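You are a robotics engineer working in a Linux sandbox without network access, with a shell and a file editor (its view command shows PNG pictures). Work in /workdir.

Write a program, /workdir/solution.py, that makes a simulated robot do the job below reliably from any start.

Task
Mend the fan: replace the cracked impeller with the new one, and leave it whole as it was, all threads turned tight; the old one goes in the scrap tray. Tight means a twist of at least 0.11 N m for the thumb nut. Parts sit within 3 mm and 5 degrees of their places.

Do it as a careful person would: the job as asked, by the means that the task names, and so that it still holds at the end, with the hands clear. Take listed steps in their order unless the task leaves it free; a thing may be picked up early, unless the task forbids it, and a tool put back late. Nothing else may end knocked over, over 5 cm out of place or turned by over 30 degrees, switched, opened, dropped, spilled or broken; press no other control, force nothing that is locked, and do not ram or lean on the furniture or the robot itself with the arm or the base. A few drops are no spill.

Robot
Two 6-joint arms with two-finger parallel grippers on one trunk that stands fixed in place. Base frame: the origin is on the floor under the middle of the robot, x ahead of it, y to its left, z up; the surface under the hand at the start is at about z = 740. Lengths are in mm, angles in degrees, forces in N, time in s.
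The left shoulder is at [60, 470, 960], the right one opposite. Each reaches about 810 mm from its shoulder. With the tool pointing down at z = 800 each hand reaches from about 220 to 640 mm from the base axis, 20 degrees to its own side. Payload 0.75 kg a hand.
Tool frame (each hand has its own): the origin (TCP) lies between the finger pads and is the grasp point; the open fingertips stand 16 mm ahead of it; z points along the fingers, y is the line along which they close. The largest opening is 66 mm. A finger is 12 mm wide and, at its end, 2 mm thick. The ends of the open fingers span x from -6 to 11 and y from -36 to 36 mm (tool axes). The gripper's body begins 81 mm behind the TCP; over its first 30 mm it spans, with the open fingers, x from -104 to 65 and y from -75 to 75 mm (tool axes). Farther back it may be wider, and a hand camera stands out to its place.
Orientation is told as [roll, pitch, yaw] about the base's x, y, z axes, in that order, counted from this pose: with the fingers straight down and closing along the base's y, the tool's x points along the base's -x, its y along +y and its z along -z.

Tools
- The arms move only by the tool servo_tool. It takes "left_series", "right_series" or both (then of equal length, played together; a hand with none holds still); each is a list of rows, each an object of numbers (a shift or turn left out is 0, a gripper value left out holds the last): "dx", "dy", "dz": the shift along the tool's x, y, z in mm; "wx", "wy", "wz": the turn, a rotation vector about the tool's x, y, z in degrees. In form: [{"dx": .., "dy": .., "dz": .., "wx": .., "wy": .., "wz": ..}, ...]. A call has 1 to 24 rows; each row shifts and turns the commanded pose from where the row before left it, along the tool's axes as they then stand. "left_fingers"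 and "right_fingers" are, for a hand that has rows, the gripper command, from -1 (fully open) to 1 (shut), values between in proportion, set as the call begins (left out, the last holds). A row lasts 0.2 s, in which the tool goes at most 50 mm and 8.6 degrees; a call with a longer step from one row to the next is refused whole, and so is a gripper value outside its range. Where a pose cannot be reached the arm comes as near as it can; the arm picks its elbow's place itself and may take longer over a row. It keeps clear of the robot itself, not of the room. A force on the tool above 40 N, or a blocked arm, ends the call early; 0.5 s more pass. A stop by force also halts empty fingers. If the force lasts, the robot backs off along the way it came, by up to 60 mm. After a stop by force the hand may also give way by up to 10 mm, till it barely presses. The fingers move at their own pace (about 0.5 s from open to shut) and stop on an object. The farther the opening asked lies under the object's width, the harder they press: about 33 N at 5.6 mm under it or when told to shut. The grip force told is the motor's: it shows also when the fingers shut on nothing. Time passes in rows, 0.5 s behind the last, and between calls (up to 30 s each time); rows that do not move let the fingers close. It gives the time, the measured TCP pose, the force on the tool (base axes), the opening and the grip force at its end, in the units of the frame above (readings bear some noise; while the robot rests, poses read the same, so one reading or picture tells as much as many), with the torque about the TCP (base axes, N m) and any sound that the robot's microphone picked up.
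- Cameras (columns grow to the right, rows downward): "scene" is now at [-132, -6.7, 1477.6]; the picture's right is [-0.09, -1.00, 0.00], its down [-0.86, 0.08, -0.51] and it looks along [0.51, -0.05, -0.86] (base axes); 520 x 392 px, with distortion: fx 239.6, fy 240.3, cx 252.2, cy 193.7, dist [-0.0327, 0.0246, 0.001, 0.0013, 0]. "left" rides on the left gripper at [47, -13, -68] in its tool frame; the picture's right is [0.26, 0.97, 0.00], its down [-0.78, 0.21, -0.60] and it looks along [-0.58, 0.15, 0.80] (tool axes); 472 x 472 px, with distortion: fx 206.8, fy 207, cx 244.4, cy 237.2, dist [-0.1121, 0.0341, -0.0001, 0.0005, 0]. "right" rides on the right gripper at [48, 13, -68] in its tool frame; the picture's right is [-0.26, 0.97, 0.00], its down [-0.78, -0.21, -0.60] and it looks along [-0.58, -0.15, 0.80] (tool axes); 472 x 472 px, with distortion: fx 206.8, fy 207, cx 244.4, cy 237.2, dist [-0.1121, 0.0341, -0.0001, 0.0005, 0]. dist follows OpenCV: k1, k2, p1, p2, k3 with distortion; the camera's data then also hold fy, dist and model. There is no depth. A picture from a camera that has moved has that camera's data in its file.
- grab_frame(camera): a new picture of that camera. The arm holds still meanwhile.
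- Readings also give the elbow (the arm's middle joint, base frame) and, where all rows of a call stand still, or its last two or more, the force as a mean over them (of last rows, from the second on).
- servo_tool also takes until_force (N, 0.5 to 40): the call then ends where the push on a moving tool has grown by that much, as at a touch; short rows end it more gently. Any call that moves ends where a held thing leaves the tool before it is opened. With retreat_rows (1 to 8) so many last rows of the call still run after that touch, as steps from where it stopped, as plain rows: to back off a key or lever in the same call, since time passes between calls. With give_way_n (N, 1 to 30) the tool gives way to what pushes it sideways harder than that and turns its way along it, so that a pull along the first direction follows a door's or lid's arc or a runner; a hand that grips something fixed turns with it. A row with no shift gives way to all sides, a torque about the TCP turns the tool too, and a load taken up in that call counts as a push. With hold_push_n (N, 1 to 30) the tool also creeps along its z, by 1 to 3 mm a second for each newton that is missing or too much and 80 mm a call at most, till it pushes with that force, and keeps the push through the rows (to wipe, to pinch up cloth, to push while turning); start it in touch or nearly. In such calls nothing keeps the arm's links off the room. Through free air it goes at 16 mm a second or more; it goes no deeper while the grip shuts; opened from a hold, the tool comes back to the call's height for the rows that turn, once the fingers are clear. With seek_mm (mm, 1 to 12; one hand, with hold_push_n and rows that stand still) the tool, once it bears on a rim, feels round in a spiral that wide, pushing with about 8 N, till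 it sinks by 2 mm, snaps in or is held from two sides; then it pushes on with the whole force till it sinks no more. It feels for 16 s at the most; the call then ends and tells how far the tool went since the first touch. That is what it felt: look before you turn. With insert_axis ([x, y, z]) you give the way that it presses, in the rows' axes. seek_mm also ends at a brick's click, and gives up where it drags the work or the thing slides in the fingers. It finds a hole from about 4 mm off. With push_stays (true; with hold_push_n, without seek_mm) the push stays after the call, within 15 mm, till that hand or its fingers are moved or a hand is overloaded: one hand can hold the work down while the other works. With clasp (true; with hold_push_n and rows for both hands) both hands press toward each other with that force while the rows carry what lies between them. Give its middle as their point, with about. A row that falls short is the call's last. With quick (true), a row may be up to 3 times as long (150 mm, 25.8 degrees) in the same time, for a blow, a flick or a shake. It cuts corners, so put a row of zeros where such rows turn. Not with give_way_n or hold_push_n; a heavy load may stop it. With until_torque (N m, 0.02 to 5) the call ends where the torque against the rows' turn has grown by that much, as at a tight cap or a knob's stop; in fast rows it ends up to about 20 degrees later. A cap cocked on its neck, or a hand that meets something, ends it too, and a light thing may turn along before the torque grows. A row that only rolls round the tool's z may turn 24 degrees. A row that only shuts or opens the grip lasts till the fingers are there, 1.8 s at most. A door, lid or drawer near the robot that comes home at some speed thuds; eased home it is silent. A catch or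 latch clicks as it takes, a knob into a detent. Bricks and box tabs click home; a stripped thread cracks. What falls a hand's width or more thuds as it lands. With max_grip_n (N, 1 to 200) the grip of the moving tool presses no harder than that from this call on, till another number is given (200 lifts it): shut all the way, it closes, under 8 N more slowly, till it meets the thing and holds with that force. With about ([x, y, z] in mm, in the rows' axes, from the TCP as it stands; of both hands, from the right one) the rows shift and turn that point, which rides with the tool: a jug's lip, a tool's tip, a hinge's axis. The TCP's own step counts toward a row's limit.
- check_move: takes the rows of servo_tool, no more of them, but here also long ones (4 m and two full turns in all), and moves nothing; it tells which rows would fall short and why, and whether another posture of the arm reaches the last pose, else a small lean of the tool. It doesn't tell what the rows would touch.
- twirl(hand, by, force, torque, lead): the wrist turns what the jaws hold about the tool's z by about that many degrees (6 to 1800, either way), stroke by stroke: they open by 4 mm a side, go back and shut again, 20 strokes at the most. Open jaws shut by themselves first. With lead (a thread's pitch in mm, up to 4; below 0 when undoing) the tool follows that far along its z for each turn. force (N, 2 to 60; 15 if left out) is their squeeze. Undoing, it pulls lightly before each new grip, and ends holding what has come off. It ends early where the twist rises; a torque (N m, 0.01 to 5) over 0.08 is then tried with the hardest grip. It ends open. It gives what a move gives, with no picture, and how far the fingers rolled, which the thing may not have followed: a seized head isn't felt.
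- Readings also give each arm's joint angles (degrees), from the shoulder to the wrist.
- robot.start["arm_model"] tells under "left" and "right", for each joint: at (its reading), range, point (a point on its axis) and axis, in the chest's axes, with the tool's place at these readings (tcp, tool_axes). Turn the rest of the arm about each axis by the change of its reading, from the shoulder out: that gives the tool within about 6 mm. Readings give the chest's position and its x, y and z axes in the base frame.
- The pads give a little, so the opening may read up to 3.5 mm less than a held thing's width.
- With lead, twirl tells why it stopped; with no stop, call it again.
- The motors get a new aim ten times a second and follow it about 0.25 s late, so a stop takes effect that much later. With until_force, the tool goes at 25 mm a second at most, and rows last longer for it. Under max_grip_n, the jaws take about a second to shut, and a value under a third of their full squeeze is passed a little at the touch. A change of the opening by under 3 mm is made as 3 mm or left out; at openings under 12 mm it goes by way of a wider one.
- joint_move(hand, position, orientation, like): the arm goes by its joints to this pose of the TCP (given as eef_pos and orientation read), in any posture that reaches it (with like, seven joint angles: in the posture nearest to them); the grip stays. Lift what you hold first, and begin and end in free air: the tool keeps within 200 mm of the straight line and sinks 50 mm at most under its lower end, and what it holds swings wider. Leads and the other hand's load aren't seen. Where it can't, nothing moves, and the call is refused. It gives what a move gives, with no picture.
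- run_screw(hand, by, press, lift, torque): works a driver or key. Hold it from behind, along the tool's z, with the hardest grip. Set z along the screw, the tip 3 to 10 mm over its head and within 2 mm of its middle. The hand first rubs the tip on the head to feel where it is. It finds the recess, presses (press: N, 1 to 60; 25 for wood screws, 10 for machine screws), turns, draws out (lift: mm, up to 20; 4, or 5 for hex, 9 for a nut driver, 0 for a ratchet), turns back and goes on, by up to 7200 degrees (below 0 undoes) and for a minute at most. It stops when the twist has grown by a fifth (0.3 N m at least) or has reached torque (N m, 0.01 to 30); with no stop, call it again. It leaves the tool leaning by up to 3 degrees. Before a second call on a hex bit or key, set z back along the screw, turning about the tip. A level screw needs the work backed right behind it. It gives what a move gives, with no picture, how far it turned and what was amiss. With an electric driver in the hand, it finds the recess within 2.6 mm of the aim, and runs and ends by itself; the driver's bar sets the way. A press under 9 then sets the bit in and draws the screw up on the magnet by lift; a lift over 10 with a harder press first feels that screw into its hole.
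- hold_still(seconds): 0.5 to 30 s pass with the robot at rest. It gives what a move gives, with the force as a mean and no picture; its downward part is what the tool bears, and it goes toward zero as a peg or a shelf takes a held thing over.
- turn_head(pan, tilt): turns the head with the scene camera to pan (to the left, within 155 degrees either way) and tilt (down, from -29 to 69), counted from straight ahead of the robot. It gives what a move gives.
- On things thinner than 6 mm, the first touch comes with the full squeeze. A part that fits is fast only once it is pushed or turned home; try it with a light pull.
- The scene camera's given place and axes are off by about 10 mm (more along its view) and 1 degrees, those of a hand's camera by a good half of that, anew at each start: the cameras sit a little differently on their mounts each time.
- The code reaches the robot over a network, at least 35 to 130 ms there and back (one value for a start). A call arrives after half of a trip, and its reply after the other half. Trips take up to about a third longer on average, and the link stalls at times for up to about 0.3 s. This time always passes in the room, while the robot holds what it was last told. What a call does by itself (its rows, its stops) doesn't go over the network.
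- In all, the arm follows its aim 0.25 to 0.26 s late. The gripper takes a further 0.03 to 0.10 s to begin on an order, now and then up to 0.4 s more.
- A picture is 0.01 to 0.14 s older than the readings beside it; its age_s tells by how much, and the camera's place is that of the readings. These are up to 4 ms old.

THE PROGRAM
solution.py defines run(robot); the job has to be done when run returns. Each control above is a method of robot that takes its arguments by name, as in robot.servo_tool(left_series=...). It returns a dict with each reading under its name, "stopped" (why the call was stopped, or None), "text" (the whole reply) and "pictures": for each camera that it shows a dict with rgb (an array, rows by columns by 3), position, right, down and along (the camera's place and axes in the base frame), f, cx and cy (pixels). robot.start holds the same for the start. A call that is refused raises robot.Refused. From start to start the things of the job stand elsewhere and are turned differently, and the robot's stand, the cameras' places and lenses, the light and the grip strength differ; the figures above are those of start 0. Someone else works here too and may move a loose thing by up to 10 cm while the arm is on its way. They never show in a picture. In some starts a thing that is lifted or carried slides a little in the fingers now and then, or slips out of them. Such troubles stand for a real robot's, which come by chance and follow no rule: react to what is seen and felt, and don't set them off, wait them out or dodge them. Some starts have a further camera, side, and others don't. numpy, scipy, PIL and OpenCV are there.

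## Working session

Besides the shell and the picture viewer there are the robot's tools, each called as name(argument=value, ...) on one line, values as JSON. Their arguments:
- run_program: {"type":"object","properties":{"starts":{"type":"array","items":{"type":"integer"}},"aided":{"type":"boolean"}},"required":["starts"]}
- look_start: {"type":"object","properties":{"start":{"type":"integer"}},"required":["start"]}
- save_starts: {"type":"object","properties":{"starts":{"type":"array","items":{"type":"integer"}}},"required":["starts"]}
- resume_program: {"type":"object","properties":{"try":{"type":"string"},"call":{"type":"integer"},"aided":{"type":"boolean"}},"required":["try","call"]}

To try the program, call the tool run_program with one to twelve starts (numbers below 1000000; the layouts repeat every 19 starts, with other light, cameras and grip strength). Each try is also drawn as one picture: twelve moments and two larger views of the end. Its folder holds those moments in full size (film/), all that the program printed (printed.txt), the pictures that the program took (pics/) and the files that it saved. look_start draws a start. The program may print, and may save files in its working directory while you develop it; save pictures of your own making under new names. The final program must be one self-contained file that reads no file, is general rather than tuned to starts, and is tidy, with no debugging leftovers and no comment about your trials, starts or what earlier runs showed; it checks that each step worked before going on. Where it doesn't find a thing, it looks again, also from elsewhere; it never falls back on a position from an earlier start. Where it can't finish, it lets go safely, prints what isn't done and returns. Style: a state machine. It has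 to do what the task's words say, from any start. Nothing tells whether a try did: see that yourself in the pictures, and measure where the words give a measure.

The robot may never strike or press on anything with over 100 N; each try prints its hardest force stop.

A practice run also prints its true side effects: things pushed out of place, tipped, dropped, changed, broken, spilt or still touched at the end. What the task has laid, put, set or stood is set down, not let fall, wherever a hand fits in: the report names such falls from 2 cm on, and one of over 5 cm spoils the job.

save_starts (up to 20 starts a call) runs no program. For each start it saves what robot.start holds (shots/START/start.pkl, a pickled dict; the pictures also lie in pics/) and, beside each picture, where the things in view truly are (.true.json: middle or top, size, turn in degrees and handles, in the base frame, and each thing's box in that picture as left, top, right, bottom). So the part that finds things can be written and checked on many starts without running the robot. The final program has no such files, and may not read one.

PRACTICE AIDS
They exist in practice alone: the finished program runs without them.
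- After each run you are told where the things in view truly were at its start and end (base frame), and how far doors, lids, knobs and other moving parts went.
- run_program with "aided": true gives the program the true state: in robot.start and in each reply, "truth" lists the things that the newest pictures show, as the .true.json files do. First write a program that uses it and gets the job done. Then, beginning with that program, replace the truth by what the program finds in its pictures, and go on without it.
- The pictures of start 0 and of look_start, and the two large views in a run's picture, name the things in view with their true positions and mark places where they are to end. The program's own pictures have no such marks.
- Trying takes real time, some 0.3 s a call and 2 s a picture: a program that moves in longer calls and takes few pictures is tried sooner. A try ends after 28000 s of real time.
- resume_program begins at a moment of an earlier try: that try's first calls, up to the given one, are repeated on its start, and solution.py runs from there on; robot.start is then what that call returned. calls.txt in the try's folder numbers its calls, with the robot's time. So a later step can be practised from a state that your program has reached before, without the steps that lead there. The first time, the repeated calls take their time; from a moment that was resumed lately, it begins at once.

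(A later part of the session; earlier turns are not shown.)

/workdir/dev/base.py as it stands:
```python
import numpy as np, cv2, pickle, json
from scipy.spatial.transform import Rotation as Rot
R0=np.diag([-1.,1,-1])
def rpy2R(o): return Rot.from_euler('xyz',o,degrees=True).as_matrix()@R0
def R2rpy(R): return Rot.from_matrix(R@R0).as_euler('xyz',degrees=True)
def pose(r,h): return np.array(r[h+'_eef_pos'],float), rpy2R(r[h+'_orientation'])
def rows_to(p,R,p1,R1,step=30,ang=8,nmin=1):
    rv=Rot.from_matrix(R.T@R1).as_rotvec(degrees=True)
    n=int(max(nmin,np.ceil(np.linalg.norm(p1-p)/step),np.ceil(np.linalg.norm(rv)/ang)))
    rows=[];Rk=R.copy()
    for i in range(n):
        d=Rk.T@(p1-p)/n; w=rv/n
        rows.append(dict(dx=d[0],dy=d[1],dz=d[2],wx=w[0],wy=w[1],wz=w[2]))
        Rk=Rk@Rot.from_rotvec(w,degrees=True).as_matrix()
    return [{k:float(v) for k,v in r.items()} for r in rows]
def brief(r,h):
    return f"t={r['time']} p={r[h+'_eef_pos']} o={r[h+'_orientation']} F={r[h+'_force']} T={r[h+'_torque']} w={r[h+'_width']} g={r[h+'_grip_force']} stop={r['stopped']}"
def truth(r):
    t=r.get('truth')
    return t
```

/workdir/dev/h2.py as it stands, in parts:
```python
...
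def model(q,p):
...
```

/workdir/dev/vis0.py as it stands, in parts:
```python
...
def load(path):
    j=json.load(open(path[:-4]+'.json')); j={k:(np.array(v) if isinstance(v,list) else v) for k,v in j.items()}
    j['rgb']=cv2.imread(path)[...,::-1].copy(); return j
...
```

View /tmp/a.png

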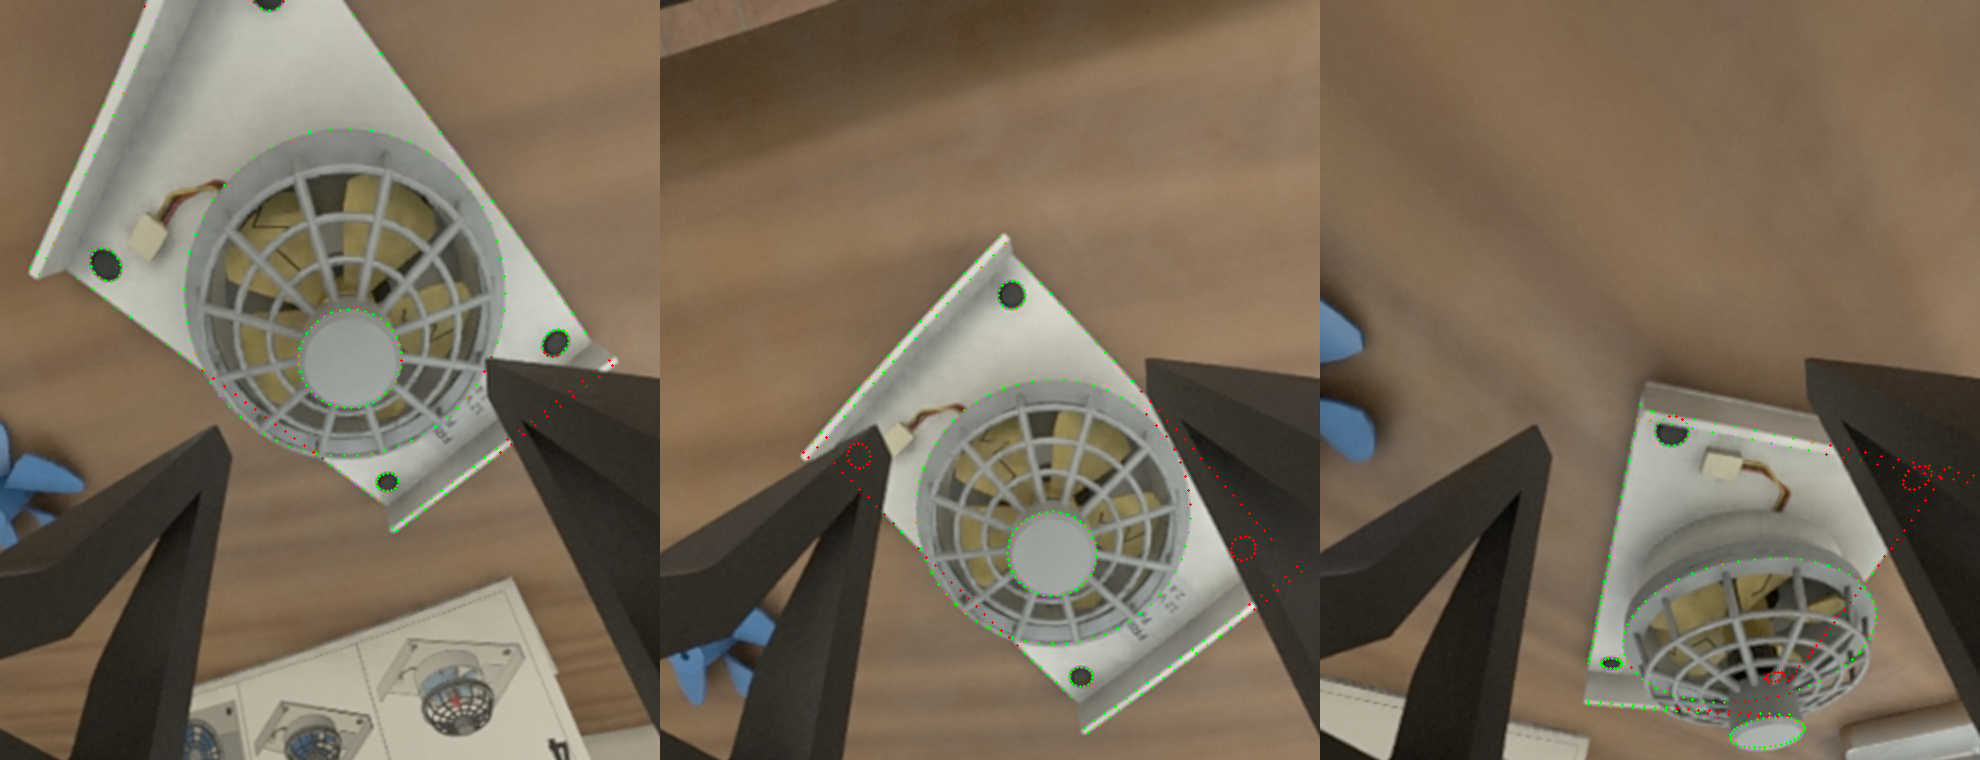

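```bash
cd /workdir/dev; cat > core.py <<'EOF'
import cv2
import numpy as np
from scipy.ndimage import gaussian_filter, gaussian_filter1d, map_coordinates
from scipy.spatial import ConvexHull
from scipy.spatial.transform import Rotation

TABLE_Z = 740.0
DOWN = np.diag([-1.0, 1.0, -1.0])

def turn(vec):
    return Rotation.from_rotvec(np.array(vec, float), degrees=True).as_matrix()
def turn_of(R):
    return Rotation.from_matrix(R).as_rotvec(degrees=True)
def frame(p=(0, 0, 0), R=None):
    T = np.eye(4); T[:3, 3] = p
    if R is not None: T[:3, :3] = R
    return T
def flat(x, y, z=0.0, yaw=0.0):
    return frame((x, y, z), turn((0, 0, yaw)))
def twist(v):
    return frame(v[:3], turn(v[3:]))
def twist_of(T):
    return np.r_[T[:3, 3], turn_of(T[:3, :3])]
inv = np.linalg.inv
norm = np.linalg.norm
def apply(T, X):
    return np.asarray(X, float) @ T[:3, :3].T + T[:3, 3]
def yaw_of(T):
    return np.degrees(np.arctan2(T[1, 0], T[0, 0]))
def wrap(a, period=360.0):
    return (a + period / 2) % period - period / 2
def reading_pose(r, side):
    R = Rotation.from_euler('xyz', r[side + '_orientation'], degrees=True).as_matrix() @ DOWN
    return frame(r[side + '_eef_pos'], R)
def camera_pose(pic):
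    u, _, vt = np.linalg.svd(np.array([pic['right'], pic['down'], pic['along']], float).T)
    return frame(pic['position'], u @ vt)

class View:
    def __init__(self, pic):
        self.pic = pic
        self.rgb = gaussian_filter(np.asarray(pic['rgb'], np.float32), (0.7, 0.7, 0))
        self.size = np.array(self.rgb.shape[1::-1])
        self.focal = np.array([pic['f'], pic.get('fy', pic['f'])], float)
        self.centre = np.array([pic['cx'], pic['cy']], float)
        self.dist = np.array(pic.get('dist', np.zeros(5)), float)
        self.pose = camera_pose(pic)
        self.blockers = []
    def _warp(self, xy):
        k1, k2, p1, p2, k3 = self.dist
        x, y = xy[..., 0], xy[..., 1]
        r2 = x * x + y * y
        gain = 1 + r2 * (k1 + r2 * (k2 + r2 * k3))
        shift = np.stack([2 * p1 * x * y + p2 * (r2 + 2 * x * x), p1 * (r2 + 2 * y * y) + 2 * p2 * x * y], -1)
        return gain[..., None], shift
    def project(self, X):
        xy = X[..., :2] / np.maximum(X[..., 2:], 1.0)
        gain, shift = self._warp(xy)
        return (xy * gain + shift) * self.focal + self.centre
    def rays(self, uv):
        seen = (np.asarray(uv, float) - self.centre) / self.focal
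        xy = seen
        for _ in range(12):
            gain, shift = self._warp(xy)
            xy = (seen - shift) / gain
        return np.concatenate([xy, np.ones_like(xy[..., :1])], -1)
    def inside(self, uv, margin=3):
        return ((uv > margin) & (uv < self.size - 1 - margin)).all(-1)

def sample(img, uv):
    return map_coordinates(img, [uv[..., 1], uv[..., 0]], order=1, mode='nearest')

def line(a, b, n, sign=0):
    a, b = np.array(a, float), np.array(b, float)
    t = np.linspace(0, 1, n)[:, None]
    return np.c_[a + (b - a) * t, np.tile((b - a) / norm(b - a), (n, 1)), np.full(n, sign)]
def ring(r, z, n, sign=0, at=(0, 0)):
    a = np.arange(n) * 2 * np.pi / n
    c, s = np.cos(a), np.sin(a)
    return np.c_[at[0] + r * c, at[1] + r * s, np.full(n, z), -s, c, 0 * a, np.full(n, sign)]
def solid(points, grow=0.0):
    planes = np.unique(ConvexHull(np.array(points, float)).equations.round(6), axis=0)
    planes[:, 3] -= grow
    return planes
def drum(*levels, grow=0.0):
    return solid(np.vstack([ring(r, z, 16)[:, :3] for r, z in levels]), grow)
def moved(T, planes):
    return planes @ inv(T)
def blocked(eye, X, solids):
    out = np.zeros(len(X), bool)
    for planes in solids:
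        at_eye = planes[:, :3] @ eye + planes[:, 3]
        slope = (X - eye) @ planes[:, :3].T
        t = -at_eye / np.where(abs(slope) < 1e-9, 1e-9, slope)
        enter = np.where(slope < -1e-9, t, 0.0).max(1)
        leave = np.where(slope > -1e-9, t, 1.0).min(1)
        out |= np.maximum(enter, 0) < np.minimum(leave, 1.0)
    return out

def outline(view, T, edges):
    X = apply(T, edges[:, :3])
    uv = view.project(X)
    along = view.project(X + 0.1 * edges[:, 3:6] @ T[:3, :3].T) - uv
    along /= norm(along, axis=1)[:, None] + 1e-12
    return X, uv, np.c_[-along[:, 1], along[:, 0]]
def visible(view, T, edges):
    X = apply(T, edges[:, :3])
    return edges[(X[:, 2] > 10) & view.inside(view.project(X)) & ~blocked(np.zeros(3), X, view.blockers)]
def snap(img, uv, normal, sign, reach):
    s = np.arange(-reach - 0.5, reach + 0.51, 0.25)
    grad = 4 * gaussian_filter1d(sample(img, uv[:, None] + normal[:, None] * s[None, :, None]), 2, axis=1, order=1, mode='nearest')
    grad = np.where(sign[:, None] == 0, abs(grad), grad * sign[:, None])
    peak = np.zeros_like(grad, bool)
    peak[:, 3:-3] = (grad[:, 3:-3] >= grad[:, 2:-4]) & (grad[:, 3:-3] > grad[:, 4:-2])
    k = np.clip((grad * peak * (1 - 0.4 * (s / reach) ** 2)).argmax(1), 1, len(s) - 2)
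    i = np.arange(len(uv))
    a, b, c = grad[i, k - 1], grad[i, k], grad[i, k + 1]
    return s[k] + 0.25 * np.clip(0.5 * (a - c) / (a - 2 * b + c - 1e-9), -1, 1), b * peak[i, k]

def fit(view, img, T0, model, sigma, reaches=(5, 3, 2, 1.5), least=2.0, pivot=(0, 0, 0), start=None):
    """T0: object in camera frame."""
    P = frame(pivot); T0 = T0 @ P
    x = np.zeros(6) if start is None else twist_of(inv(T0) @ start @ P)
    at = lambda v: T0 @ twist(v) @ inv(P)
    prior = np.diag(1 / np.array(sigma, float) ** 2)
    info = prior
    for reach in reaches:
        T = at(x)
        edges = visible(view, T, model(inv(T)[:3, 3]))
        if len(edges) < 8:
            return T, 0.0, 0, prior
        X, uv, normal = outline(view, T, edges)
        off, strength = snap(img, uv, normal, edges[:, 6], reach)
        J = np.stack([((view.project(apply(at(x + d), edges[:, :3])) - uv) * normal).sum(1) / 0.01 for d in np.eye(6) * 0.01], 1)
        step = np.zeros(6)
        for scale in np.geomspace(reach * 0.7, max(0.3, reach * 0.15), 5):
            res = off - J @ step
            w = (strength > least) / (1 + (res / scale) ** 2) ** 2 / max(scale, 0.5) ** 2 * 0.5
            info = J.T @ (J * w[:, None]) + prior
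            step = np.linalg.solve(info, J.T @ (w * off) - prior @ x)
        x = x + step
    good = (abs(off - J @ step) < 0.8) & (strength > least)
    view.last = (uv, good)
    return at(x), good.mean(), int(good.sum()), info

def search(view, img, T0, model, shifts, yaws=(0,), gap=2.5, cap=25.0):
    """Best of the poses T0 @ flat(shift, yaw)."""
    best = (-np.inf, T0)
    for yaw in yaws:
        T = T0 @ flat(0, 0, 0, yaw)
        edges = model(inv(T)[:3, 3])
        X, _, normal = outline(view, T, edges)
        Y = X[None] + (shifts @ T0[:3, :3].T)[:, None]
        uv = view.project(Y)
        step = sample(img, uv + gap * normal) - sample(img, uv - gap * normal)
        sign = edges[:, 6]
        step = np.clip(np.where(sign == 0, 0.3 * abs(step), step * sign), -cap, cap)
        seen = view.inside(uv) & (Y[..., 2] > 10)
        if view.blockers: seen &= sample(view.open_mask(), uv) > 0.5
        score = (step * seen).sum(1) / len(edges)
        k = score.argmax()
        if score[k] > best[0]:
            best = (score[k], T0 @ flat(*shifts[k], yaw))
    return best[1], best[0]
def open_mask(self):
    if not hasattr(self, '_open'):
        w, h = self.size
        uv = np.stack(np.meshgrid(np.arange(0, w, 4) + 1.5, np.arange(0, h, 4) + 1.5), -1)
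        hit = blocked(np.zeros(3), self.rays(uv).reshape(-1, 3) * 400, self.blockers).reshape(uv.shape[:2])
        self._open = cv2.resize((~hit).astype(np.float32), (int(w), int(h)))
    return self._open
View.open_mask = open_mask
def grid(rx, ry, step, zs=(0,)):
    return np.array([(x, y, z) for x in np.arange(-rx, rx + 0.01, step) for y in np.arange(-ry, ry + 0.01, step) for z in zs], float)

FINGER_LINES = (((8.9, 2.73, 14.0), (13.81, 12.96, -10.0), 14, 1), ((6.5, -0.1, 16.3), (0.0, 0.05, 14.75), 5, -1), ((-2.29, 0.3, 12.0), (-17.77, 4.6, -30.0), 18, -1))
def finger_edges(width):
    out = []
    for s in (1, -1):
        for a, b, n, sign in FINGER_LINES:
            a, b = ((np.array(q) + (0, width / 2, 0)) * (1, s, 1) for q in (a, b))
            out.append(line(a, b, n, -sign * s))
    return np.vstack(out)
FINGER_TIP = [(8.4, 0, 16.5), (-1.5, 0, 14.5), (8.4, 2, 16.5), (-1.5, 2, 14.5), (17, 19, -25), (-17, 19, -25), (18, 4.5, -30), (-18, 4.5, -30)]
FINGER_ROOT = [(x, y, z) for x in (-22, 21) for y, z in ((4, -30), (16, -20), (42, -22), (52, -35), (60, -75), (8, -75))]
def finger_solids(width):
    return [solid((np.array(pts) + (0, width / 2, 0)) * (1, s, 1), 1.2) for s in (1, -1) for pts in (FINGER_TIP, FINGER_ROOT)]

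PLATE_Z, PLATE_LOW, FLANGE_Z = 10.2, 8.0, 31.6
FLANGES = [solid([(s * x, y, z) for x in (106, 110) for y in (-75, 75) for z in (6, FLANGE_Z - 1)], 0.5) for s in (1, -1)]
GUARD_SOLID = drum((64.5, 33), (64.5, 46), (58, 62), (17, 90))
SHROUD_SOLID = drum((62, 10), (62, 43))
def plate_edges(eye, solids=(SHROUD_SOLID,)):
    e = [ring(7, 10.5, 14, 1, (sx * 92, sy * 60)) for sx in (1, -1) for sy in (1, -1)]
    for s in (1, -1):
        z = PLATE_LOW if s * eye[1] > 75 else PLATE_Z
        e.append(line((s * 100, s * 75, z), (-s * 100, s * 75, z), 30, -1))
        e.append(line((s * 110, -s * 72, FLANGE_Z), (s * 110, s * 72, FLANGE_Z), 20, -1))
        e.append(line((s * 106.1, -s * 72, FLANGE_Z), (s * 106.1, s * 72, FLANGE_Z), 12, 1))
    e = np.vstack(e)
    return e[~blocked(eye, e[:, :3], list(solids) + FLANGES)]
def closed_fan_edges(eye):
    return np.vstack([plate_edges(eye, (SHROUD_SOLID, GUARD_SOLID)), ring(16, 89, 30, -1), ring(63.5, 45.7, 40, 0)])

def rows_between(A, B, step=25.0, angle=7.0, least=1):
    d = twist_of(inv(A) @ B)
    n = int(max(least, np.ceil(norm(d[:3]) / step), np.ceil(norm(d[3:]) / angle)))
    rows = []
    for i in range(n):
        shift = turn(d[3:] * i / n).T @ d[:3] / n
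        rows.append(dict(zip(('dx', 'dy', 'dz', 'wx', 'wy', 'wz'), map(float, np.r_[shift, d[3:] / n]))))
    return rows

class Hand:
    def __init__(self, robot, side):
        self.robot, self.side = robot, side
        self.take(robot.start)
        self.given_mount = inv(self.read) @ camera_pose(robot.start['pictures'][side])
        self.mount = self.given_mount
        self.fix = np.eye(4)
    def take(self, r):
        self.reply = r
        self.read = reading_pose(r, self.side)
        self.width = r[self.side + '_width']
        self.force = np.array(r[self.side + '_force'])
        self.torque = np.array(r[self.side + '_torque'])
        return r
    @property
    def pose(self):
        return self.fix @ self.read
    def rows(self, rows, fingers=None, **kw):
        if fingers is not None: kw[self.side + '_fingers'] = float(fingers)
        for i in range(0, len(rows), 24):
            r = self.take(self.robot.servo_tool(**{self.side + '_series': rows[i:i + 24]}, **kw))
            if r['stopped']: break
        return r
    def move(self, T, step=25.0, least=1, **kw):
        return self.rows(rows_between(self.pose, T, step, least=least), **kw)
    def settle(self, T, tol=1.0, ang=0.7, tries=6, **kw):
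        for i in range(tries):
            d = twist_of(inv(self.pose) @ T)
            if norm(d[:3]) < tol and norm(d[3:]) < ang: break
            self.move(T, **kw)
        return twist_of(inv(self.pose) @ T), i
    def open_to(self, w, n=2, **kw):
        return self.rows([{}] * n, fingers=np.clip(1 - w / 33.0, -1, 1), **kw)
    def look(self):
        view = View(self.robot.grab_frame(camera=self.side)['pictures'][self.side])
        view.blockers = [moved(inv(self.mount), s) for s in finger_solids(self.width)]
        view.cam = self.pose @ self.mount
        return view
    def calibrate(self):
        view = self.look(); view.blockers = []
        edges = finger_edges(self.width)
        img = view.rgb.max(2)
        T0 = inv(self.given_mount)
        shifts = grid(15, 15, 1.0, np.arange(-20, 21, 4)) @ T0[:3, :3]
        T, score = search(view, np.log(img + 8), T0, lambda eye: edges, shifts, gap=3, cap=0.6)
        T, share, n, info = fit(view, img, T0, lambda eye: edges, (5, 5, 5, .4, .4, .4), (6, 3, 2, 1.5), pivot=self.given_mount[:3, 3], start=T)
        self.mount = inv(T)
        return share, score
    def track(self, obj, model, sigma=(4, 4, 4, 2, 2, 2), reaches=(6, 4, 2, 1.5), wide=False):
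        view = self.look()
        T0 = inv(view.cam) @ obj; T = None
        if wide:
            T, sc = search(view, view.rgb[..., 2], T0, model, grid(30, 30, 3), np.arange(-9, 10, 3))
        T, share, n, info = fit(view, view.rgb[..., 2], T0, model, sigma, reaches, start=T)
        self.fix = obj @ inv(T) @ inv(self.mount) @ inv(self.read)
        self.view = view
        return round(share, 2), n
def down(p, yaw=0.0):
    return frame(p, turn((0, 0, yaw)) @ DOWN)
EOF
cat > logw.py <<'EOF'
import pickle
np.set_printoptions(precision=1, suppress=True, linewidth=200)
class Logged:
    def __init__(self, robot):
        self.r = robot; self.start = robot.start; self.Refused = robot.Refused; self.log = [('start', {}, robot.start, {})]; self.n = 0
    def __getattr__(self, name):
        def call(**kw):
            x = getattr(self.r, name)(**kw); self.n += 1
            self.log.append((name, kw, x, {})); return x
        return call
    def note(self, **kw): self.log[-1][3].update(kw)
    def save(self): pickle.dump(self.log, open('log.pkl', 'wb'))
def thing(r, name):
    return next((t for t in r.get('truth', []) if t['name'] == name), None)
def brief(h):
    r = h.reply; P = h.pose
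    return f"#{h.robot.n} t={r['time']} p={P[:3,3]} tilt={turn_of(P[:3,:3]@DOWN)} F={h.force} T={r[h.side+'_torque']} w={h.width} g={r[h.side+'_grip_force']} stop={r['stopped']}"
def extra(r):
    return [l for l in r['text'].split('\n') if not l.startswith(('left_', 'right_', 'chest', 'head', 'time', 'left joints', 'right joints'))]
def run(robot):
    robot = Logged(robot)
    try: main(robot)
    finally: robot.save()
EOF
cat > x1.py <<'EOF'
def main(robot):
    h=Hand(robot,'right'); t=thing(robot.start,'fan housing'); H=flat(*t['centre'][:2],740,t['yaw']); c=H[:3,3]
    h.move(down(c+[0,0,170])); 
    print('cal',h.calibrate(), twist_of(inv(h.given_mount)@h.mount), h.mount[:3,3]-h.given_mount[:3,3])
    print(h.track(H,closed_fan_edges,(15,15,10,4,4,4),(10,8,5,3,2,1.5),wide=True), twist_of(inv(h.read)@h.pose))
    for z in (130,105):
        print(h.settle(down(c+[0,0,z])),brief(h))
        print(h.track(H,closed_fan_edges), twist_of(inv(h.read)@h.pose),brief(h))
    G=down(c+[0,0,89+15-13])@frame((-2.5,0,0))
    for i in range(2):
        print(h.settle(G),brief(h))
        print(h.track(H,closed_fan_edges), twist_of(inv(h.read)@h.pose),brief(h))
    r=h.rows([{}]*4,fingers=1); print(brief(h),extra(r))
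    print(h.track(H,closed_fan_edges),brief(h))
    for i in range(12):
        r=h.rows([{'dz':-2.5}]*2+[{}]*2); print(brief(h),extra(r))
        print('   ',[(t['name'],t['centre'],t['tilt']) for t in r['truth'] if t['name'] in('fan housing','fan guard')])
        if i%3==2: h.look()
EOF
cat core.py logw.py x1.py > ../solution.py
cat > t1.py <<'EOF'
exec(open('core.py').read()); exec(open('logw.py').read())
from vis0 import draw
import time
F=pickle.load(open('fing.pkl','rb'))
class R:
    def __init__(s,st): s.start=st
    def grab_frame(s,camera): return s.start
for s in range(0,19,3):
    st=pickle.load(open(f'../shots/{s}/start.pkl','rb'))
    for side in ('left','right'):
        h=Hand(R(st),side); t=time.time(); q=h.calibrate(); print(s,side,np.round(q,2).tolist(),h.mount[:3,3],(F['cams'][s,side][:3]+pickle.load(open('mount.pkl','rb'))[side][0]) if s<12 else '',round(time.time()-t,1))
ims=[]
L=pickle.load(open('../runs/003_start0/log.pkl','rb')); st=pickle.load(open(f'../shots/0/start.pkl','rb'))
for side in ('left','right'):
    h=Hand(R(st),side); h.calibrate()
    for d,w in zip([d for d in L if d.get('cam')==side],(66,46,26)):
        v=View(d['pic']); v.blockers=[moved(inv(h.mount), s) for s in finger_solids(w)]
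        im=(255*(d['pic']['rgb'][...,::-1]/255)**.6).astype(np.uint8).copy()
        cv2.drawContours(im,cv2.findContours((v.open_mask()>.5).astype(np.uint8),cv2.RETR_LIST,1)[0],-1,(0,255,0)); ims.append(im)
cv2.imwrite('/tmp/a.png',np.vstack([np.hstack(ims[:3]),np.hstack(ims[3:])]))
EOF
python3 t1.py
```

```text
0 left [0.93, 0.6] [ 42.9  -8.8 -64.8] [ 43.1  -8.8 -64.8] 0.2
0 right [0.97, 0.6] [ 49.2  11.7 -74.1] [ 49.3  11.3 -74.2] 0.1
3 left [0.96, 0.6] [ 50.8 -13.8 -67.6] [ 50.5 -14.6 -67.6] 0.1
3 right [0.99, 0.6] [ 49.1  14.1 -70.4] [ 49.4  14.3 -70. ] 0.1
6 left [0.97, 0.59] [ 47.6 -11.6 -66.3] [ 47.4 -11.6 -66.5] 0.1
6 right [0.96, 0.59] [ 38.8  16.6 -61.8] [ 38.5  17.2 -61.5] 0.1
9 left [0.96, 0.6] [ 47.6 -19.5 -68.7] [ 47.3 -19.8 -68.8] 0.1
9 right [0.95, 0.59] [ 44.2  10.8 -63.8] [ 44.3  11.  -63.6] 0.1
12 left [0.92, 0.59] [ 47.2  -8.2 -68.5]  0.1
12 right [0.97, 0.6] [ 46.8  13.1 -71.4]  0.1
15 left [0.96, 0.6] [ 60.5 -11.3 -65.9]  0.1
15 right [0.97, 0.6] [ 48.9  18.1 -71.5]  0.1
18 left [0.95, 0.59] [ 37.1 -13.5 -62.9]  0.1
18 right [0.95, 0.59] [ 44.4  14.4 -65.2]  0.1
```

View /tmp/a.png

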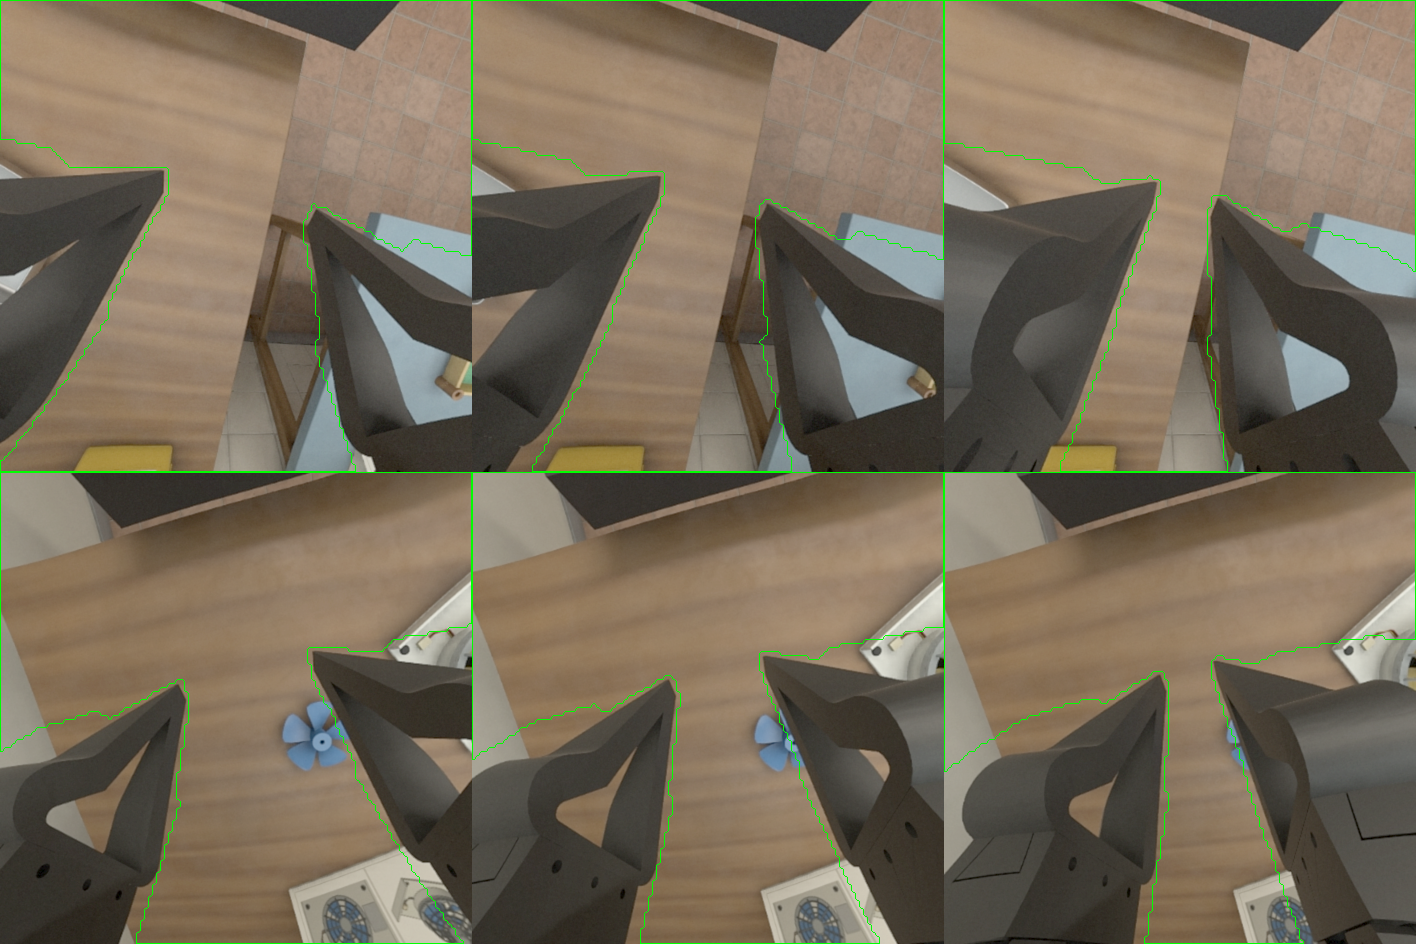

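```bash
cd /workdir/dev; sed -i 's/((4, -30), (16, -20), (42, -22), (52, -35), (60, -75), (8, -75))/((5, -32), (16, -26), (38, -27), (48, -37), (56, -75), (9, -75))/; s/for x in (-22, 21)/for x in (-20, 20)/' core.py; cat core.py logw.py x1.py > ../solution.py
```

```text
(no output)
```

run_program(starts=[0], aided=true)

```text
start 0: the program ran to its end; ended at 34 s after 38 calls; force stops 0; side effects: fan guard is still touched; picture: runs/004_start0/film.png
truly, at the start (base frame, mm): fan housing middle [441.0, -162.0, 768.0], turned -146.0 degrees; new impeller middle [499.0, -401.0, 756.0], turned -47.0 degrees; thumb nut middle [441.0, -162.0, 797.0], turned -146.0 degrees; fan guard middle [441.0, -162.0, 801.0], turned -146.0 degrees; cracked impeller middle [440.0, -163.0, 774.0], turned -146.0 degrees; fan scrap top [470.0, 188.0, 744.0], turned -116.0 degrees; scrap tray middle [470.0, 188.0, 752.0], turned -116.0 degrees
truly, at the end (base frame, mm): fan housing middle [434.0, -165.0, 817.0], turned -147.0 degrees; new impeller middle [499.0, -401.0, 756.0], turned -47.0 degrees; thumb nut middle [434.0, -165.0, 846.0], turned -147.0 degrees; fan guard middle [434.0, -165.0, 850.0], turned -147.0 degrees; cracked impeller middle [433.0, -166.0, 823.0], turned -147.0 degrees; fan scrap top [470.0, 188.0, 744.0], turned -116.0 degrees; scrap tray middle [470.0, 188.0, 752.0], turned -116.0 degrees; leaflet middle [826.0, -255.0, 873.0], turned -73.0 degrees
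30.1 g=32.0 stop=None []
    [('fan housing', [441.0, -162.0, 768.0], 0), ('fan guard', [441.0, -162.0, 801.0], 0)]
#24 t=19.5 p=[ 439.7 -164.2  833.6] tilt=[-0.5  0.2 -0.2] F=[ 2.7  1.7 -3.1] T=[0.05, -0.13, 0.03] w=30.1 g=31.5 stop=None []
    [('fan housing', [437.0, -165.0, 770.0], 1), ('fan guard', [437.0, -164.0, 803.0], 1)]
#25 t=20.9 p=[ 438.6 -165.   834.6] tilt=[-0.7  0.5 -0.1] F=[ 3.5  2.9 -8.6] T=[0.09, -0.08, 0.0] w=30.1 g=31.5 stop=None []
    [('fan housing', [436.0, -166.0, 771.0], 1), ('fan guard', [436.0, -165.0, 804.0], 1)]
#27 t=22.3 p=[ 438.  -165.4  839.8] tilt=[-0.9  0.7 -0. ] F=[ 1.1  0.6 -7.8] T=[0.08, -0.13, 0.01] w=30.1 g=31.6 stop=None []
    [('fan housing', [435.0, -166.0, 776.0], 2), ('fan guard', [435.0, -166.0, 809.0], 2)]
#28 t=23.7 p=[ 438.1 -165.4  844.4] tilt=[-0.9  0.7 -0. ] F=[ 1.2  1.  -7.8] T=[0.09, -0.09, 0.02] w=30.1 g=31.8 stop=None []
    [('fan housing', [434.0, -166.0, 781.0], 2), ('fan guard', [435.0, -166.0, 814.0], 2)]
#29 t=25.1 p=[ 438.2 -165.6  849.5] tilt=[-0.9  0.6 -0. ] F=[ 1.3  1.1 -8.9] T=[0.04, -0.09, -0.02] w=30.1 g=32.0 stop=None []
    [('fan housing', [435.0, -166.0, 785.0], 2), ('fan guard', [435.0, -165.0, 819.0], 2)]
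#31 t=26.5 p=[ 437.5 -166.   854.3] tilt=[-0.9  0.7 -0. ] F=[ 1.9  1.6 -8.4] T=[0.07, -0.12, 0.01] w=30.1 g=31.7 stop=None []
    [('fan housing', [434.0, -167.0, 791.0], 2), ('fan guard', [434.0, -166.0, 824.0], 2)]
#32 t=27.9 p=[ 437.5 -166.2  858.6] tilt=[-0.9  0.6 -0. ] F=[ 0.8 -0.1 -8.3] T=[0.05, -0.1, 0.04] w=30.1 g=31.6 stop=None []
    [('fan housing', [433.0, -167.0, 795.0], 2), ('fan guard', [434.0, -166.0, 828.0], 2)]
#33 t=29.3 p=[ 437.3 -166.2  864.2] tilt=[-0.9  0.6 -0. ] F=[ 1.3 -0.1 -8.1] T=[0.06, -0.1, 0.03] w=30.1 g=31.8 stop=None []
    [('fan housing', [433.0, -167.0, 801.0], 2), ('fan guard', [434.0, -166.0, 834.0], 2)]
#35 t=30.8 p=[ 437.5 -166.1  868.7] tilt=[-0.9  0.7 -0. ] F=[ 1.1  1.  -7.7] T=[0.08, -0.1, 0.01] w=30.1 g=31.8 stop=None []
    [('fan housing', [433.0, -167.0, 805.0], 2), ('fan guard', [434.0, -166.0, 838.0], 2)]
#36 t=32.1 p=[ 437.9 -165.3  875.1] tilt=[-0.8  0.5 -0.1] F=[ 2.5  1.7 -8.9] T=[0.06, -0.09, -0.01] w=30.1 g=31.4 stop=None []
    [('fan housing', [434.0, -166.0, 811.0], 1), ('fan guard', [434.0, -165.0, 844.0], 1)]
#37 t=33.5 p=[ 438.4 -164.9  880.3] tilt=[-0.8  0.6 -0.1] F=[ 2.7  2.9 -8.4] T=[0.04, -0.07, 0.0] w=30.1 g=32.1 stop=None []
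    [('fan housing', [434.0, -165.0, 817.0], 1), ('fan guard', [434.0, -165.0, 850.0], 1)]
```

```bash
cd /workdir; head -22 runs/004_start0/printed.txt | cut -c1-230; ls dev
```

```text
cal (np.float64(0.9864864864864865), np.float64(0.5971738609107765)) [-1.3  3.  -4.8 -0.   0.2  0. ] [ 0.8 -1.1 -5.7]
(np.float64(0.96), 213) [-1.  -1.7 -2.3 -0.6  1.5 -2.6]
(array([ 0.2, -0.7, -0.5, -0.3,  0.4, -0.4]), 2) #5 t=5.2 p=[ 441.2 -161.3  869.5] tilt=[-0.3 -0.4 -0.4] F=[0.7 0.5 1.2] T=[-0.05, 0.07, -0.03] w=66.0 g=0.1 stop=None
(np.float64(0.92), 174) [-1.3 -2.1 -2.9 -0.6  1.6 -2.5] #6 t=5.2 p=[ 442.7 -162.2  870.1] tilt=[-0.3 -0.4 -0.5] F=[0.7 0.5 1.2] T=[-0.05, 0.07, -0.03] w=66.0 g=0.1 stop=None
(array([-0.1, -0.6,  0.7, -0.2, -0.1, -0. ]), 1) #7 t=6.3 p=[ 440.9 -161.4  845.7] tilt=[-0.2  0.1 -0. ] F=[ 0.5 -0.5  1.8] T=[-0.06, 0.05, -0.02] w=66.0 g=0.1 stop=None
(np.float64(0.86), 146) [-0.5 -2.1 -2.5 -0.5  1.5 -2.5] #8 t=6.3 p=[ 440.8 -161.6  845.2] tilt=[-0.3  0.  -0. ] F=[ 0.5 -0.5  1.8] T=[-0.06, 0.05, -0.02] w=66.0 g=0.1 stop=None
(array([ 1.2,  0.9, -1.2, -0.3,  0.1,  0.1]), 5) #14 t=11.1 p=[ 444.7 -162.9  829.8] tilt=[-0.3 -0.1  0.1] F=[ 0.7  1.5 -1.9] T=[-0.05, 0.08, -0.02] w=66.0 g=0.1 stop=None
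(np.float64(0.87), 138) [-0.7 -2.1 -2.4 -0.6  1.6 -2.5] #15 t=11.1 p=[ 445.3 -163.2  829.8] tilt=[-0.2 -0.   0.1] F=[ 0.7  1.5 -1.9] T=[-0.05, 0.08, -0.02] w=66.0 g=0.1 stop=None
(array([-0.3, -0.7,  0.5,  0.2,  0.4,  0.2]), 4) #19 t=14.3 p=[ 443.2 -161.3  831.5] tilt=[ 0.2 -0.4  0.2] F=[ 6.3  4.  -1.4] T=[0.0, 0.1, -0.04] w=66.0 g=0.1 stop=None
(np.float64(0.86), 135) [-0.7 -2.2 -2.3 -0.5  1.6 -2.5] #20 t=14.3 p=[ 443.2 -161.3  831.3] tilt=[ 0.2 -0.4  0.2] F=[ 6.3  4.  -1.4] T=[0.0, 0.1, -0.04] w=66.0 g=0.1 stop=None
#21 t=16.4 p=[ 443.2 -161.7  831.8] tilt=[ 0.2 -0.4  0.1] F=[ 3.   3.1 -0.5] T=[0.01, 0.06, 0.01] w=30.1 g=32.0 stop=None []
(np.float64(0.89), 126) #22 t=16.4 p=[ 443.1 -161.9  831.8] tilt=[ 0.2 -0.5  0.1] F=[ 3.   3.1 -0.5] T=[0.01, 0.06, 0.01] w=30.1 g=32.0 stop=None
#23 t=18.1 p=[ 442.3 -162.1  832. ] tilt=[ 0.2 -0.4 -0.1] F=[ 4.4  4.1 -1.7] T=[0.17, -0.18, -0.01] w=30.1 g=32.0 stop=None []
    [('fan housing', [441.0, -162.0, 768.0], 0), ('fan guard', [441.0, -162.0, 801.0], 0)]
#24 t=19.5 p=[ 439.7 -164.2  833.6] tilt=[-0.5  0.2 -0.2] F=[ 2.7  1.7 -3.1] T=[0.05, -0.13, 0.03] w=30.1 g=31.5 stop=None []
    [('fan housing', [437.0, -165.0, 770.0], 1), ('fan guard', [437.0, -164.0, 803.0], 1)]
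#25 t=20.9 p=[ 438.6 -165.   834.6] tilt=[-0.7  0.5 -0.1] F=[ 3.5  2.9 -8.6] T=[0.09, -0.08, 0.0] w=30.1 g=31.5 stop=None []
    [('fan housing', [436.0, -166.0, 771.0], 1), ('fan guard', [436.0, -165.0, 804.0], 1)]
#27 t=22.3 p=[ 438.  -165.4  839.8] tilt=[-0.9  0.7 -0. ] F=[ 1.1  0.6 -7.8] T=[0.08, -0.13, 0.01] w=30.1 g=31.6 stop=None []
    [('fan housing', [435.0, -166.0, 776.0], 2), ('fan guard', [435.0, -166.0, 809.0], 2)]
#28 t=23.7 p=[ 438.1 -165.4  844.4] tilt=[-0.9  0.7 -0. ] F=[ 1.2  1.  -7.8] T=[0.09, -0.09, 0.02] w=30.1 g=31.8 stop=None []
    [('fan housing', [434.0, -166.0, 781.0], 2), ('fan guard', [435.0, -166.0, 814.0], 2)]
base.py
core.py
fing.pkl
fing1.py
fing2.py
fing3.py
h1.py
h2.py
logw.py
mont.py
mount.pkl
t1.py
vis0.py
x1.py
```

```bash
cd /workdir/dev; cat >> core.py <<'EOF'
SHOULDER = {'left': np.array([60.0, 470.0, 960.0]), 'right': np.array([60.0, -470.0, 960.0])}
def stretch(side, T):
    return norm(apply(T, (0, 0, -200)) - SHOULDER[side])
def leaning(tip, heading, lean, roll=0.0, point=(3.3, 0, 15.5)):
    """Tool pose with the fingertips at tip, pointing towards heading, leaning by lean from the vertical."""
    return frame(tip, turn((0, 0, heading)) @ turn((0, -lean, 0)) @ DOWN @ turn((0, 0, roll))) @ frame(-np.array(point))
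EOF
cat > x2.py <<'EOF'
def tr(r): return [(t['name'][4:8],t['centre'],t['yaw'],t['tilt']) for t in r['truth'] if t['name'] in('fan housing','fan guard')]
def main(robot):
    h=Hand(robot,'right'); g=Hand(robot,'left'); t=thing(robot.start,'fan housing'); H=flat(*t['centre'][:2],740,t['yaw']); c=H[:3,3]
    h.calibrate(); g.calibrate()
    tip=apply(H,(60,-40,10.2)); head=np.degrees(np.arctan2(*(tip-SHOULDER['left'])[1::-1]))
    P=leaning(tip,head,36); print(stretch('left',P))
    up=lambda T,z: frame((0,0,z))@T
    g.move(up(P,90),fingers=1)
    print(g.track(H,closed_fan_edges,(15,15,10,4,4,4),(10,8,5,3,2,1.5),wide=True), twist_of(inv(g.read)@g.pose),brief(g))
    g.settle(up(P,40),2,1)
    print(g.track(H,closed_fan_edges), twist_of(inv(g.read)@g.pose),brief(g))
    g.settle(up(P,8),1.5,1)
    print(g.track(H,closed_fan_edges), twist_of(inv(g.read)@g.pose),brief(g), apply(inv(H)@g.pose,(3.3,0,15.5)))
    ax=(g.pose[:3,:3].T@[0,0,-1]).tolist()
    r=g.rows([{}]*10,hold_push_n=30,push_stays=True,insert_axis=ax); print(brief(g),extra(r),apply(inv(H)@g.pose,(3.3,0,15.5)),tr(r))
    h.take(r)
    h.move(down(c+[0,0,170],20)); 
    print(h.track(H,closed_fan_edges,(15,15,10,4,4,4),(10,8,5,3,2,1.5),wide=True), twist_of(inv(h.read)@h.pose))
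    h.settle(down(c+[0,0,115],20)); h.track(H,closed_fan_edges)
    G=down(c+[0,0,89+15-14],20)@frame((-2.5,0,0))
    h.settle(G); print(h.track(H,closed_fan_edges),brief(h))
    r=h.rows([{}]*4,fingers=1); print(brief(h),extra(r))
    robot.grab_frame(camera='scene')
    for i in range(12):
        r=h.rows([{'dz':-2.5}]*2+[{}]*2); print(brief(h)[:100],h.width,r['stopped'],extra(r),r['left_force'],tr(r))
        if i%4==3: h.look()
EOF
cat core.py logw.py x2.py > ../solution.py
```

```text
(no output)
```

run_program(starts=[0], aided=true)

```text
start 0: the program ran to its end; ended at 48 s after 52 calls; force stops 0; side effects: fan housing is still touched; fan guard is still touched; picture: runs/005_start0/film.png
truly, at the start (base frame, mm): fan housing middle [441.0, -162.0, 768.0], turned -146.0 degrees; new impeller middle [499.0, -401.0, 756.0], turned -47.0 degrees; thumb nut middle [441.0, -162.0, 797.0], turned -146.0 degrees; fan guard middle [441.0, -162.0, 801.0], turned -146.0 degrees; cracked impeller middle [440.0, -163.0, 774.0], turned -146.0 degrees; fan scrap top [470.0, 188.0, 744.0], turned -116.0 degrees; scrap tray middle [470.0, 188.0, 752.0], turned -116.0 degrees
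truly, at the end (base frame, mm): fan housing middle [438.0, -186.0, 782.0], turned -150.0 degrees; new impeller middle [499.0, -401.0, 756.0], turned -47.0 degrees; fan guard middle [434.0, -185.0, 815.0], turned -148.0 degrees; cracked impeller middle [436.0, -187.0, 788.0], turned -150.0 degrees; fan scrap top [470.0, 188.0, 744.0], turned -116.0 degrees; scrap tray middle [470.0, 188.0, 752.0], turned -116.0 degrees; leaflet middle [826.0, -255.0, 873.0], turned -73.0 degrees
, ('guar', [447.0, -174.0, 801.0], -145.0, 0)]
#39 t=34.4 p=[ 444.8 -164.   831.8] tilt=[-0.5  0.  20.2] F=[14.8 -0.7 -5.6] T=[0.8, 0.27, 0.04] w=3 30.4 None [] [-2.1, 6.4, 25.1] [('hous', [447.0, -175.0, 768.0], -145.0, 0), ('guar', [446.0, -175.0, 801.0], -145.0, 0)]
#40 t=35.8 p=[ 443.7 -166.1  832.2] tilt=[-0.9  0.5 19.2] F=[16.5  0.9 -8.1] T=[0.41, 0.02, -0.1] w= 30.4 None [] [-3.1, 4.0, 23.0] [('hous', [445.0, -177.0, 768.0], -146.0, 0), ('guar', [445.0, -177.0, 802.0], -146.0, 0)]
#41 t=37.2 p=[ 441.9 -167.3  832.7] tilt=[-1.3  1.  18.9] F=[15.7  0.2 -9.9] T=[0.23, -0.06, -0.2] w 30.1 None [] [-2.1, 3.8, 24.5] [('hous', [444.0, -179.0, 769.0], -147.0, 1), ('guar', [444.0, -179.0, 802.0], -147.0, 1)]
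#43 t=38.6 p=[ 441.3 -168.6  834. ] tilt=[-1.6  1.5 18.9] F=[ 14.1  -0.4 -12. ] T=[0.25, -0.08, -0.2 30.1 None [] [-3.0, 3.9, 25.4] [('hous', [444.0, -180.0, 770.0], -148.0, 1), ('guar', [443.0, -180.0, 804.0], -147.0, 1)]
#44 t=40.0 p=[ 439.8 -169.4  835.3] tilt=[-1.9  1.9 18.8] F=[ 14.6  -0.4 -11.9] T=[0.25, -0.13, -0.1 30.1 None [] [-3.0, 4.7, 25.4] [('hous', [443.0, -181.0, 772.0], -148.0, 2), ('guar', [442.0, -181.0, 805.0], -147.0, 2)]
#45 t=41.4 p=[ 438.5 -170.3  837.1] tilt=[-2.3  2.5 18.8] F=[ 11.6  -1.2 -14.6] T=[0.22, -0.17, -0.1 30.1 None [] [-4.1, 4.4, 25.9] [('hous', [442.0, -182.0, 774.0], -148.0, 3), ('guar', [441.0, -182.0, 807.0], -148.0, 3)]
#46 t=42.8 p=[ 437.5 -171.1  838.3] tilt=[-2.5  3.  18.8] F=[ 11.1  -1.9 -18.5] T=[0.18, -0.21, -0.1 30.1 None [] [-3.7, 6.0, 25.4] [('hous', [441.0, -183.0, 775.0], -149.0, 3), ('guar', [440.0, -183.0, 808.0], -148.0, 3)]
#48 t=44.2 p=[ 436.4 -172.   839.6] tilt=[-2.7  3.3 18.8] F=[ 11.7   0.1 -19.5] T=[0.07, -0.32, -0.1 30.1 None [] [-3.5, 4.6, 26.0] [('hous', [441.0, -184.0, 776.0], -149.0, 4), ('guar', [439.0, -184.0, 809.0], -148.0, 4)]
#49 t=45.6 p=[ 434.6 -172.8  841.6] tilt=[-3.1  4.  18.8] F=[ 11.2  -2.9 -21.4] T=[0.06, -0.32, -0.1 30.1 None [] [-4.3, 6.4, 28.6] [('hous', [440.0, -185.0, 778.0], -150.0, 5), ('guar', [437.0, -184.0, 811.0], -148.0, 5)]
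#50 t=47.0 p=[ 433.1 -173.2  843.5] tilt=[-3.4  4.5 19. ] F=[  7.9  -4.1 -24. ] T=[-0.01, -0.37, -0. 30.1 None [] [-4.8, 8.2, 26.1] [('hous', [439.0, -186.0, 780.0], -150.0, 6), ('guar', [436.0, -185.0, 813.0], -148.0, 6)]
#51 t=48.4 p=[ 431.7 -173.4  845.4] tilt=[-3.7  5.  19.4] F=[  7.4  -3.9 -24.5] T=[-0.06, -0.45, -0. 30.4 None [] [-5.8, 7.4, 27.3] [('hous', [438.0, -186.0, 782.0], -150.0, 7), ('guar', [434.0, -185.0, 815.0], -148.0, 7)]
```

```bash
cd /workdir; head -11 runs/005_start0/printed.txt | cut -c1-420; P=runs/005_start0/pics; python3 dev/mont.py $(ls $P/*_left.png | tail -1) $(ls $P/*_scene.png | tail -1) $(ls $P/*_right.png | tail -4 | sed -n '1p;4p') -c 4 -s 1 -g 0.7 -o /tmp/b.png
```

```text
580.7670344843815
(np.float64(0.86), 131) [-0.4 -1.   1.5 -1.5  1.   3.6] #4 t=3.5 p=[ 362.3 -155.6  855.8] tilt=[-16.9 -32.1 -65.1] F=[-3.   7.4  0.5] T=[0.11, 0.04, -0.01] w=0.0 g=24.0 stop=None
(np.float64(0.76), 45) [-0.8 -2.6  2.3 -1.5  0.6  3.9] #11 t=8.9 p=[ 363.5 -160.   803.2] tilt=[-20.3 -32.9 -61.8] F=[ 4.3 -9.9 -2. ] T=[0.1, 0.1, -0.03] w=0.0 g=24.0 stop=None
(np.float64(0.69), 22) [-1.6 -2.7  2.1 -2.1  1.   3.7] #18 t=14.1 p=[ 366.4 -157.2  768.7] tilt=[-19.2 -32.3 -61.5] F=[ 2.1 -3.6  2.2] T=[-0.14, -0.11, 0.01] w=0.0 g=24.4 stop=None [ 59.8 -39.3  14.2]
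#19 t=16.8 p=[ 372.  -171.   767.9] tilt=[-21.4 -35.2 -61.2] F=[-8.5 16.3 25.9] T=[0.34, 0.06, 0.05] w=0.0 g=23.9 stop=None [] [ 63.1 -24.   13.8] [('hous', [446.0, -169.0, 768.0], -144.0, 0), ('guar', [446.0, -169.0, 801.0], -144.0, 0)]
(np.float64(0.78), 163) [ 2.7  8.3 -3.  -1.1  1.4  0. ]
(np.float64(0.79), 112) #35 t=29.9 p=[ 445.1 -164.5  827.6] tilt=[-0.4  0.2 19.8] F=[11.6 -1.3  2.3] T=[0.45, 0.82, 0.11] w=66.0 g=0.0 stop=None
#36 t=31.6 p=[ 445.2 -163.   831.5] tilt=[-0.3 -0.2 20.5] F=[11.8 -2.8  8.3] T=[0.37, 0.87, 0.13] w=30.4 g=33.0 stop=None []
#38 t=33.0 p=[ 445.1 -163.1  831.6] tilt=[-0.3 -0.2 20.5] F=[13.  -2.2  1.2] T=[0.68, 0.49, 0.14] w= 30.4 None [] [-4.6, 7.0, 26.6] [('hous', [447.0, -174.0, 768.0], -145.0, 0), ('guar', [447.0, -174.0, 801.0], -145.0, 0)]
#39 t=34.4 p=[ 444.8 -164.   831.8] tilt=[-0.5  0.  20.2] F=[14.8 -0.7 -5.6] T=[0.8, 0.27, 0.04] w=3 30.4 None [] [-2.1, 6.4, 25.1] [('hous', [447.0, -175.0, 768.0], -145.0, 0), ('guar', [446.0, -175.0, 801.0], -145.0, 0)]
#40 t=35.8 p=[ 443.7 -166.1  832.2] tilt=[-0.9  0.5 19.2] F=[16.5  0.9 -8.1] T=[0.41, 0.02, -0.1] w= 30.4 None [] [-3.1, 4.0, 23.0] [('hous', [445.0, -177.0, 768.0], -146.0, 0), ('guar', [445.0, -177.0, 802.0], -146.0, 0)]
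```

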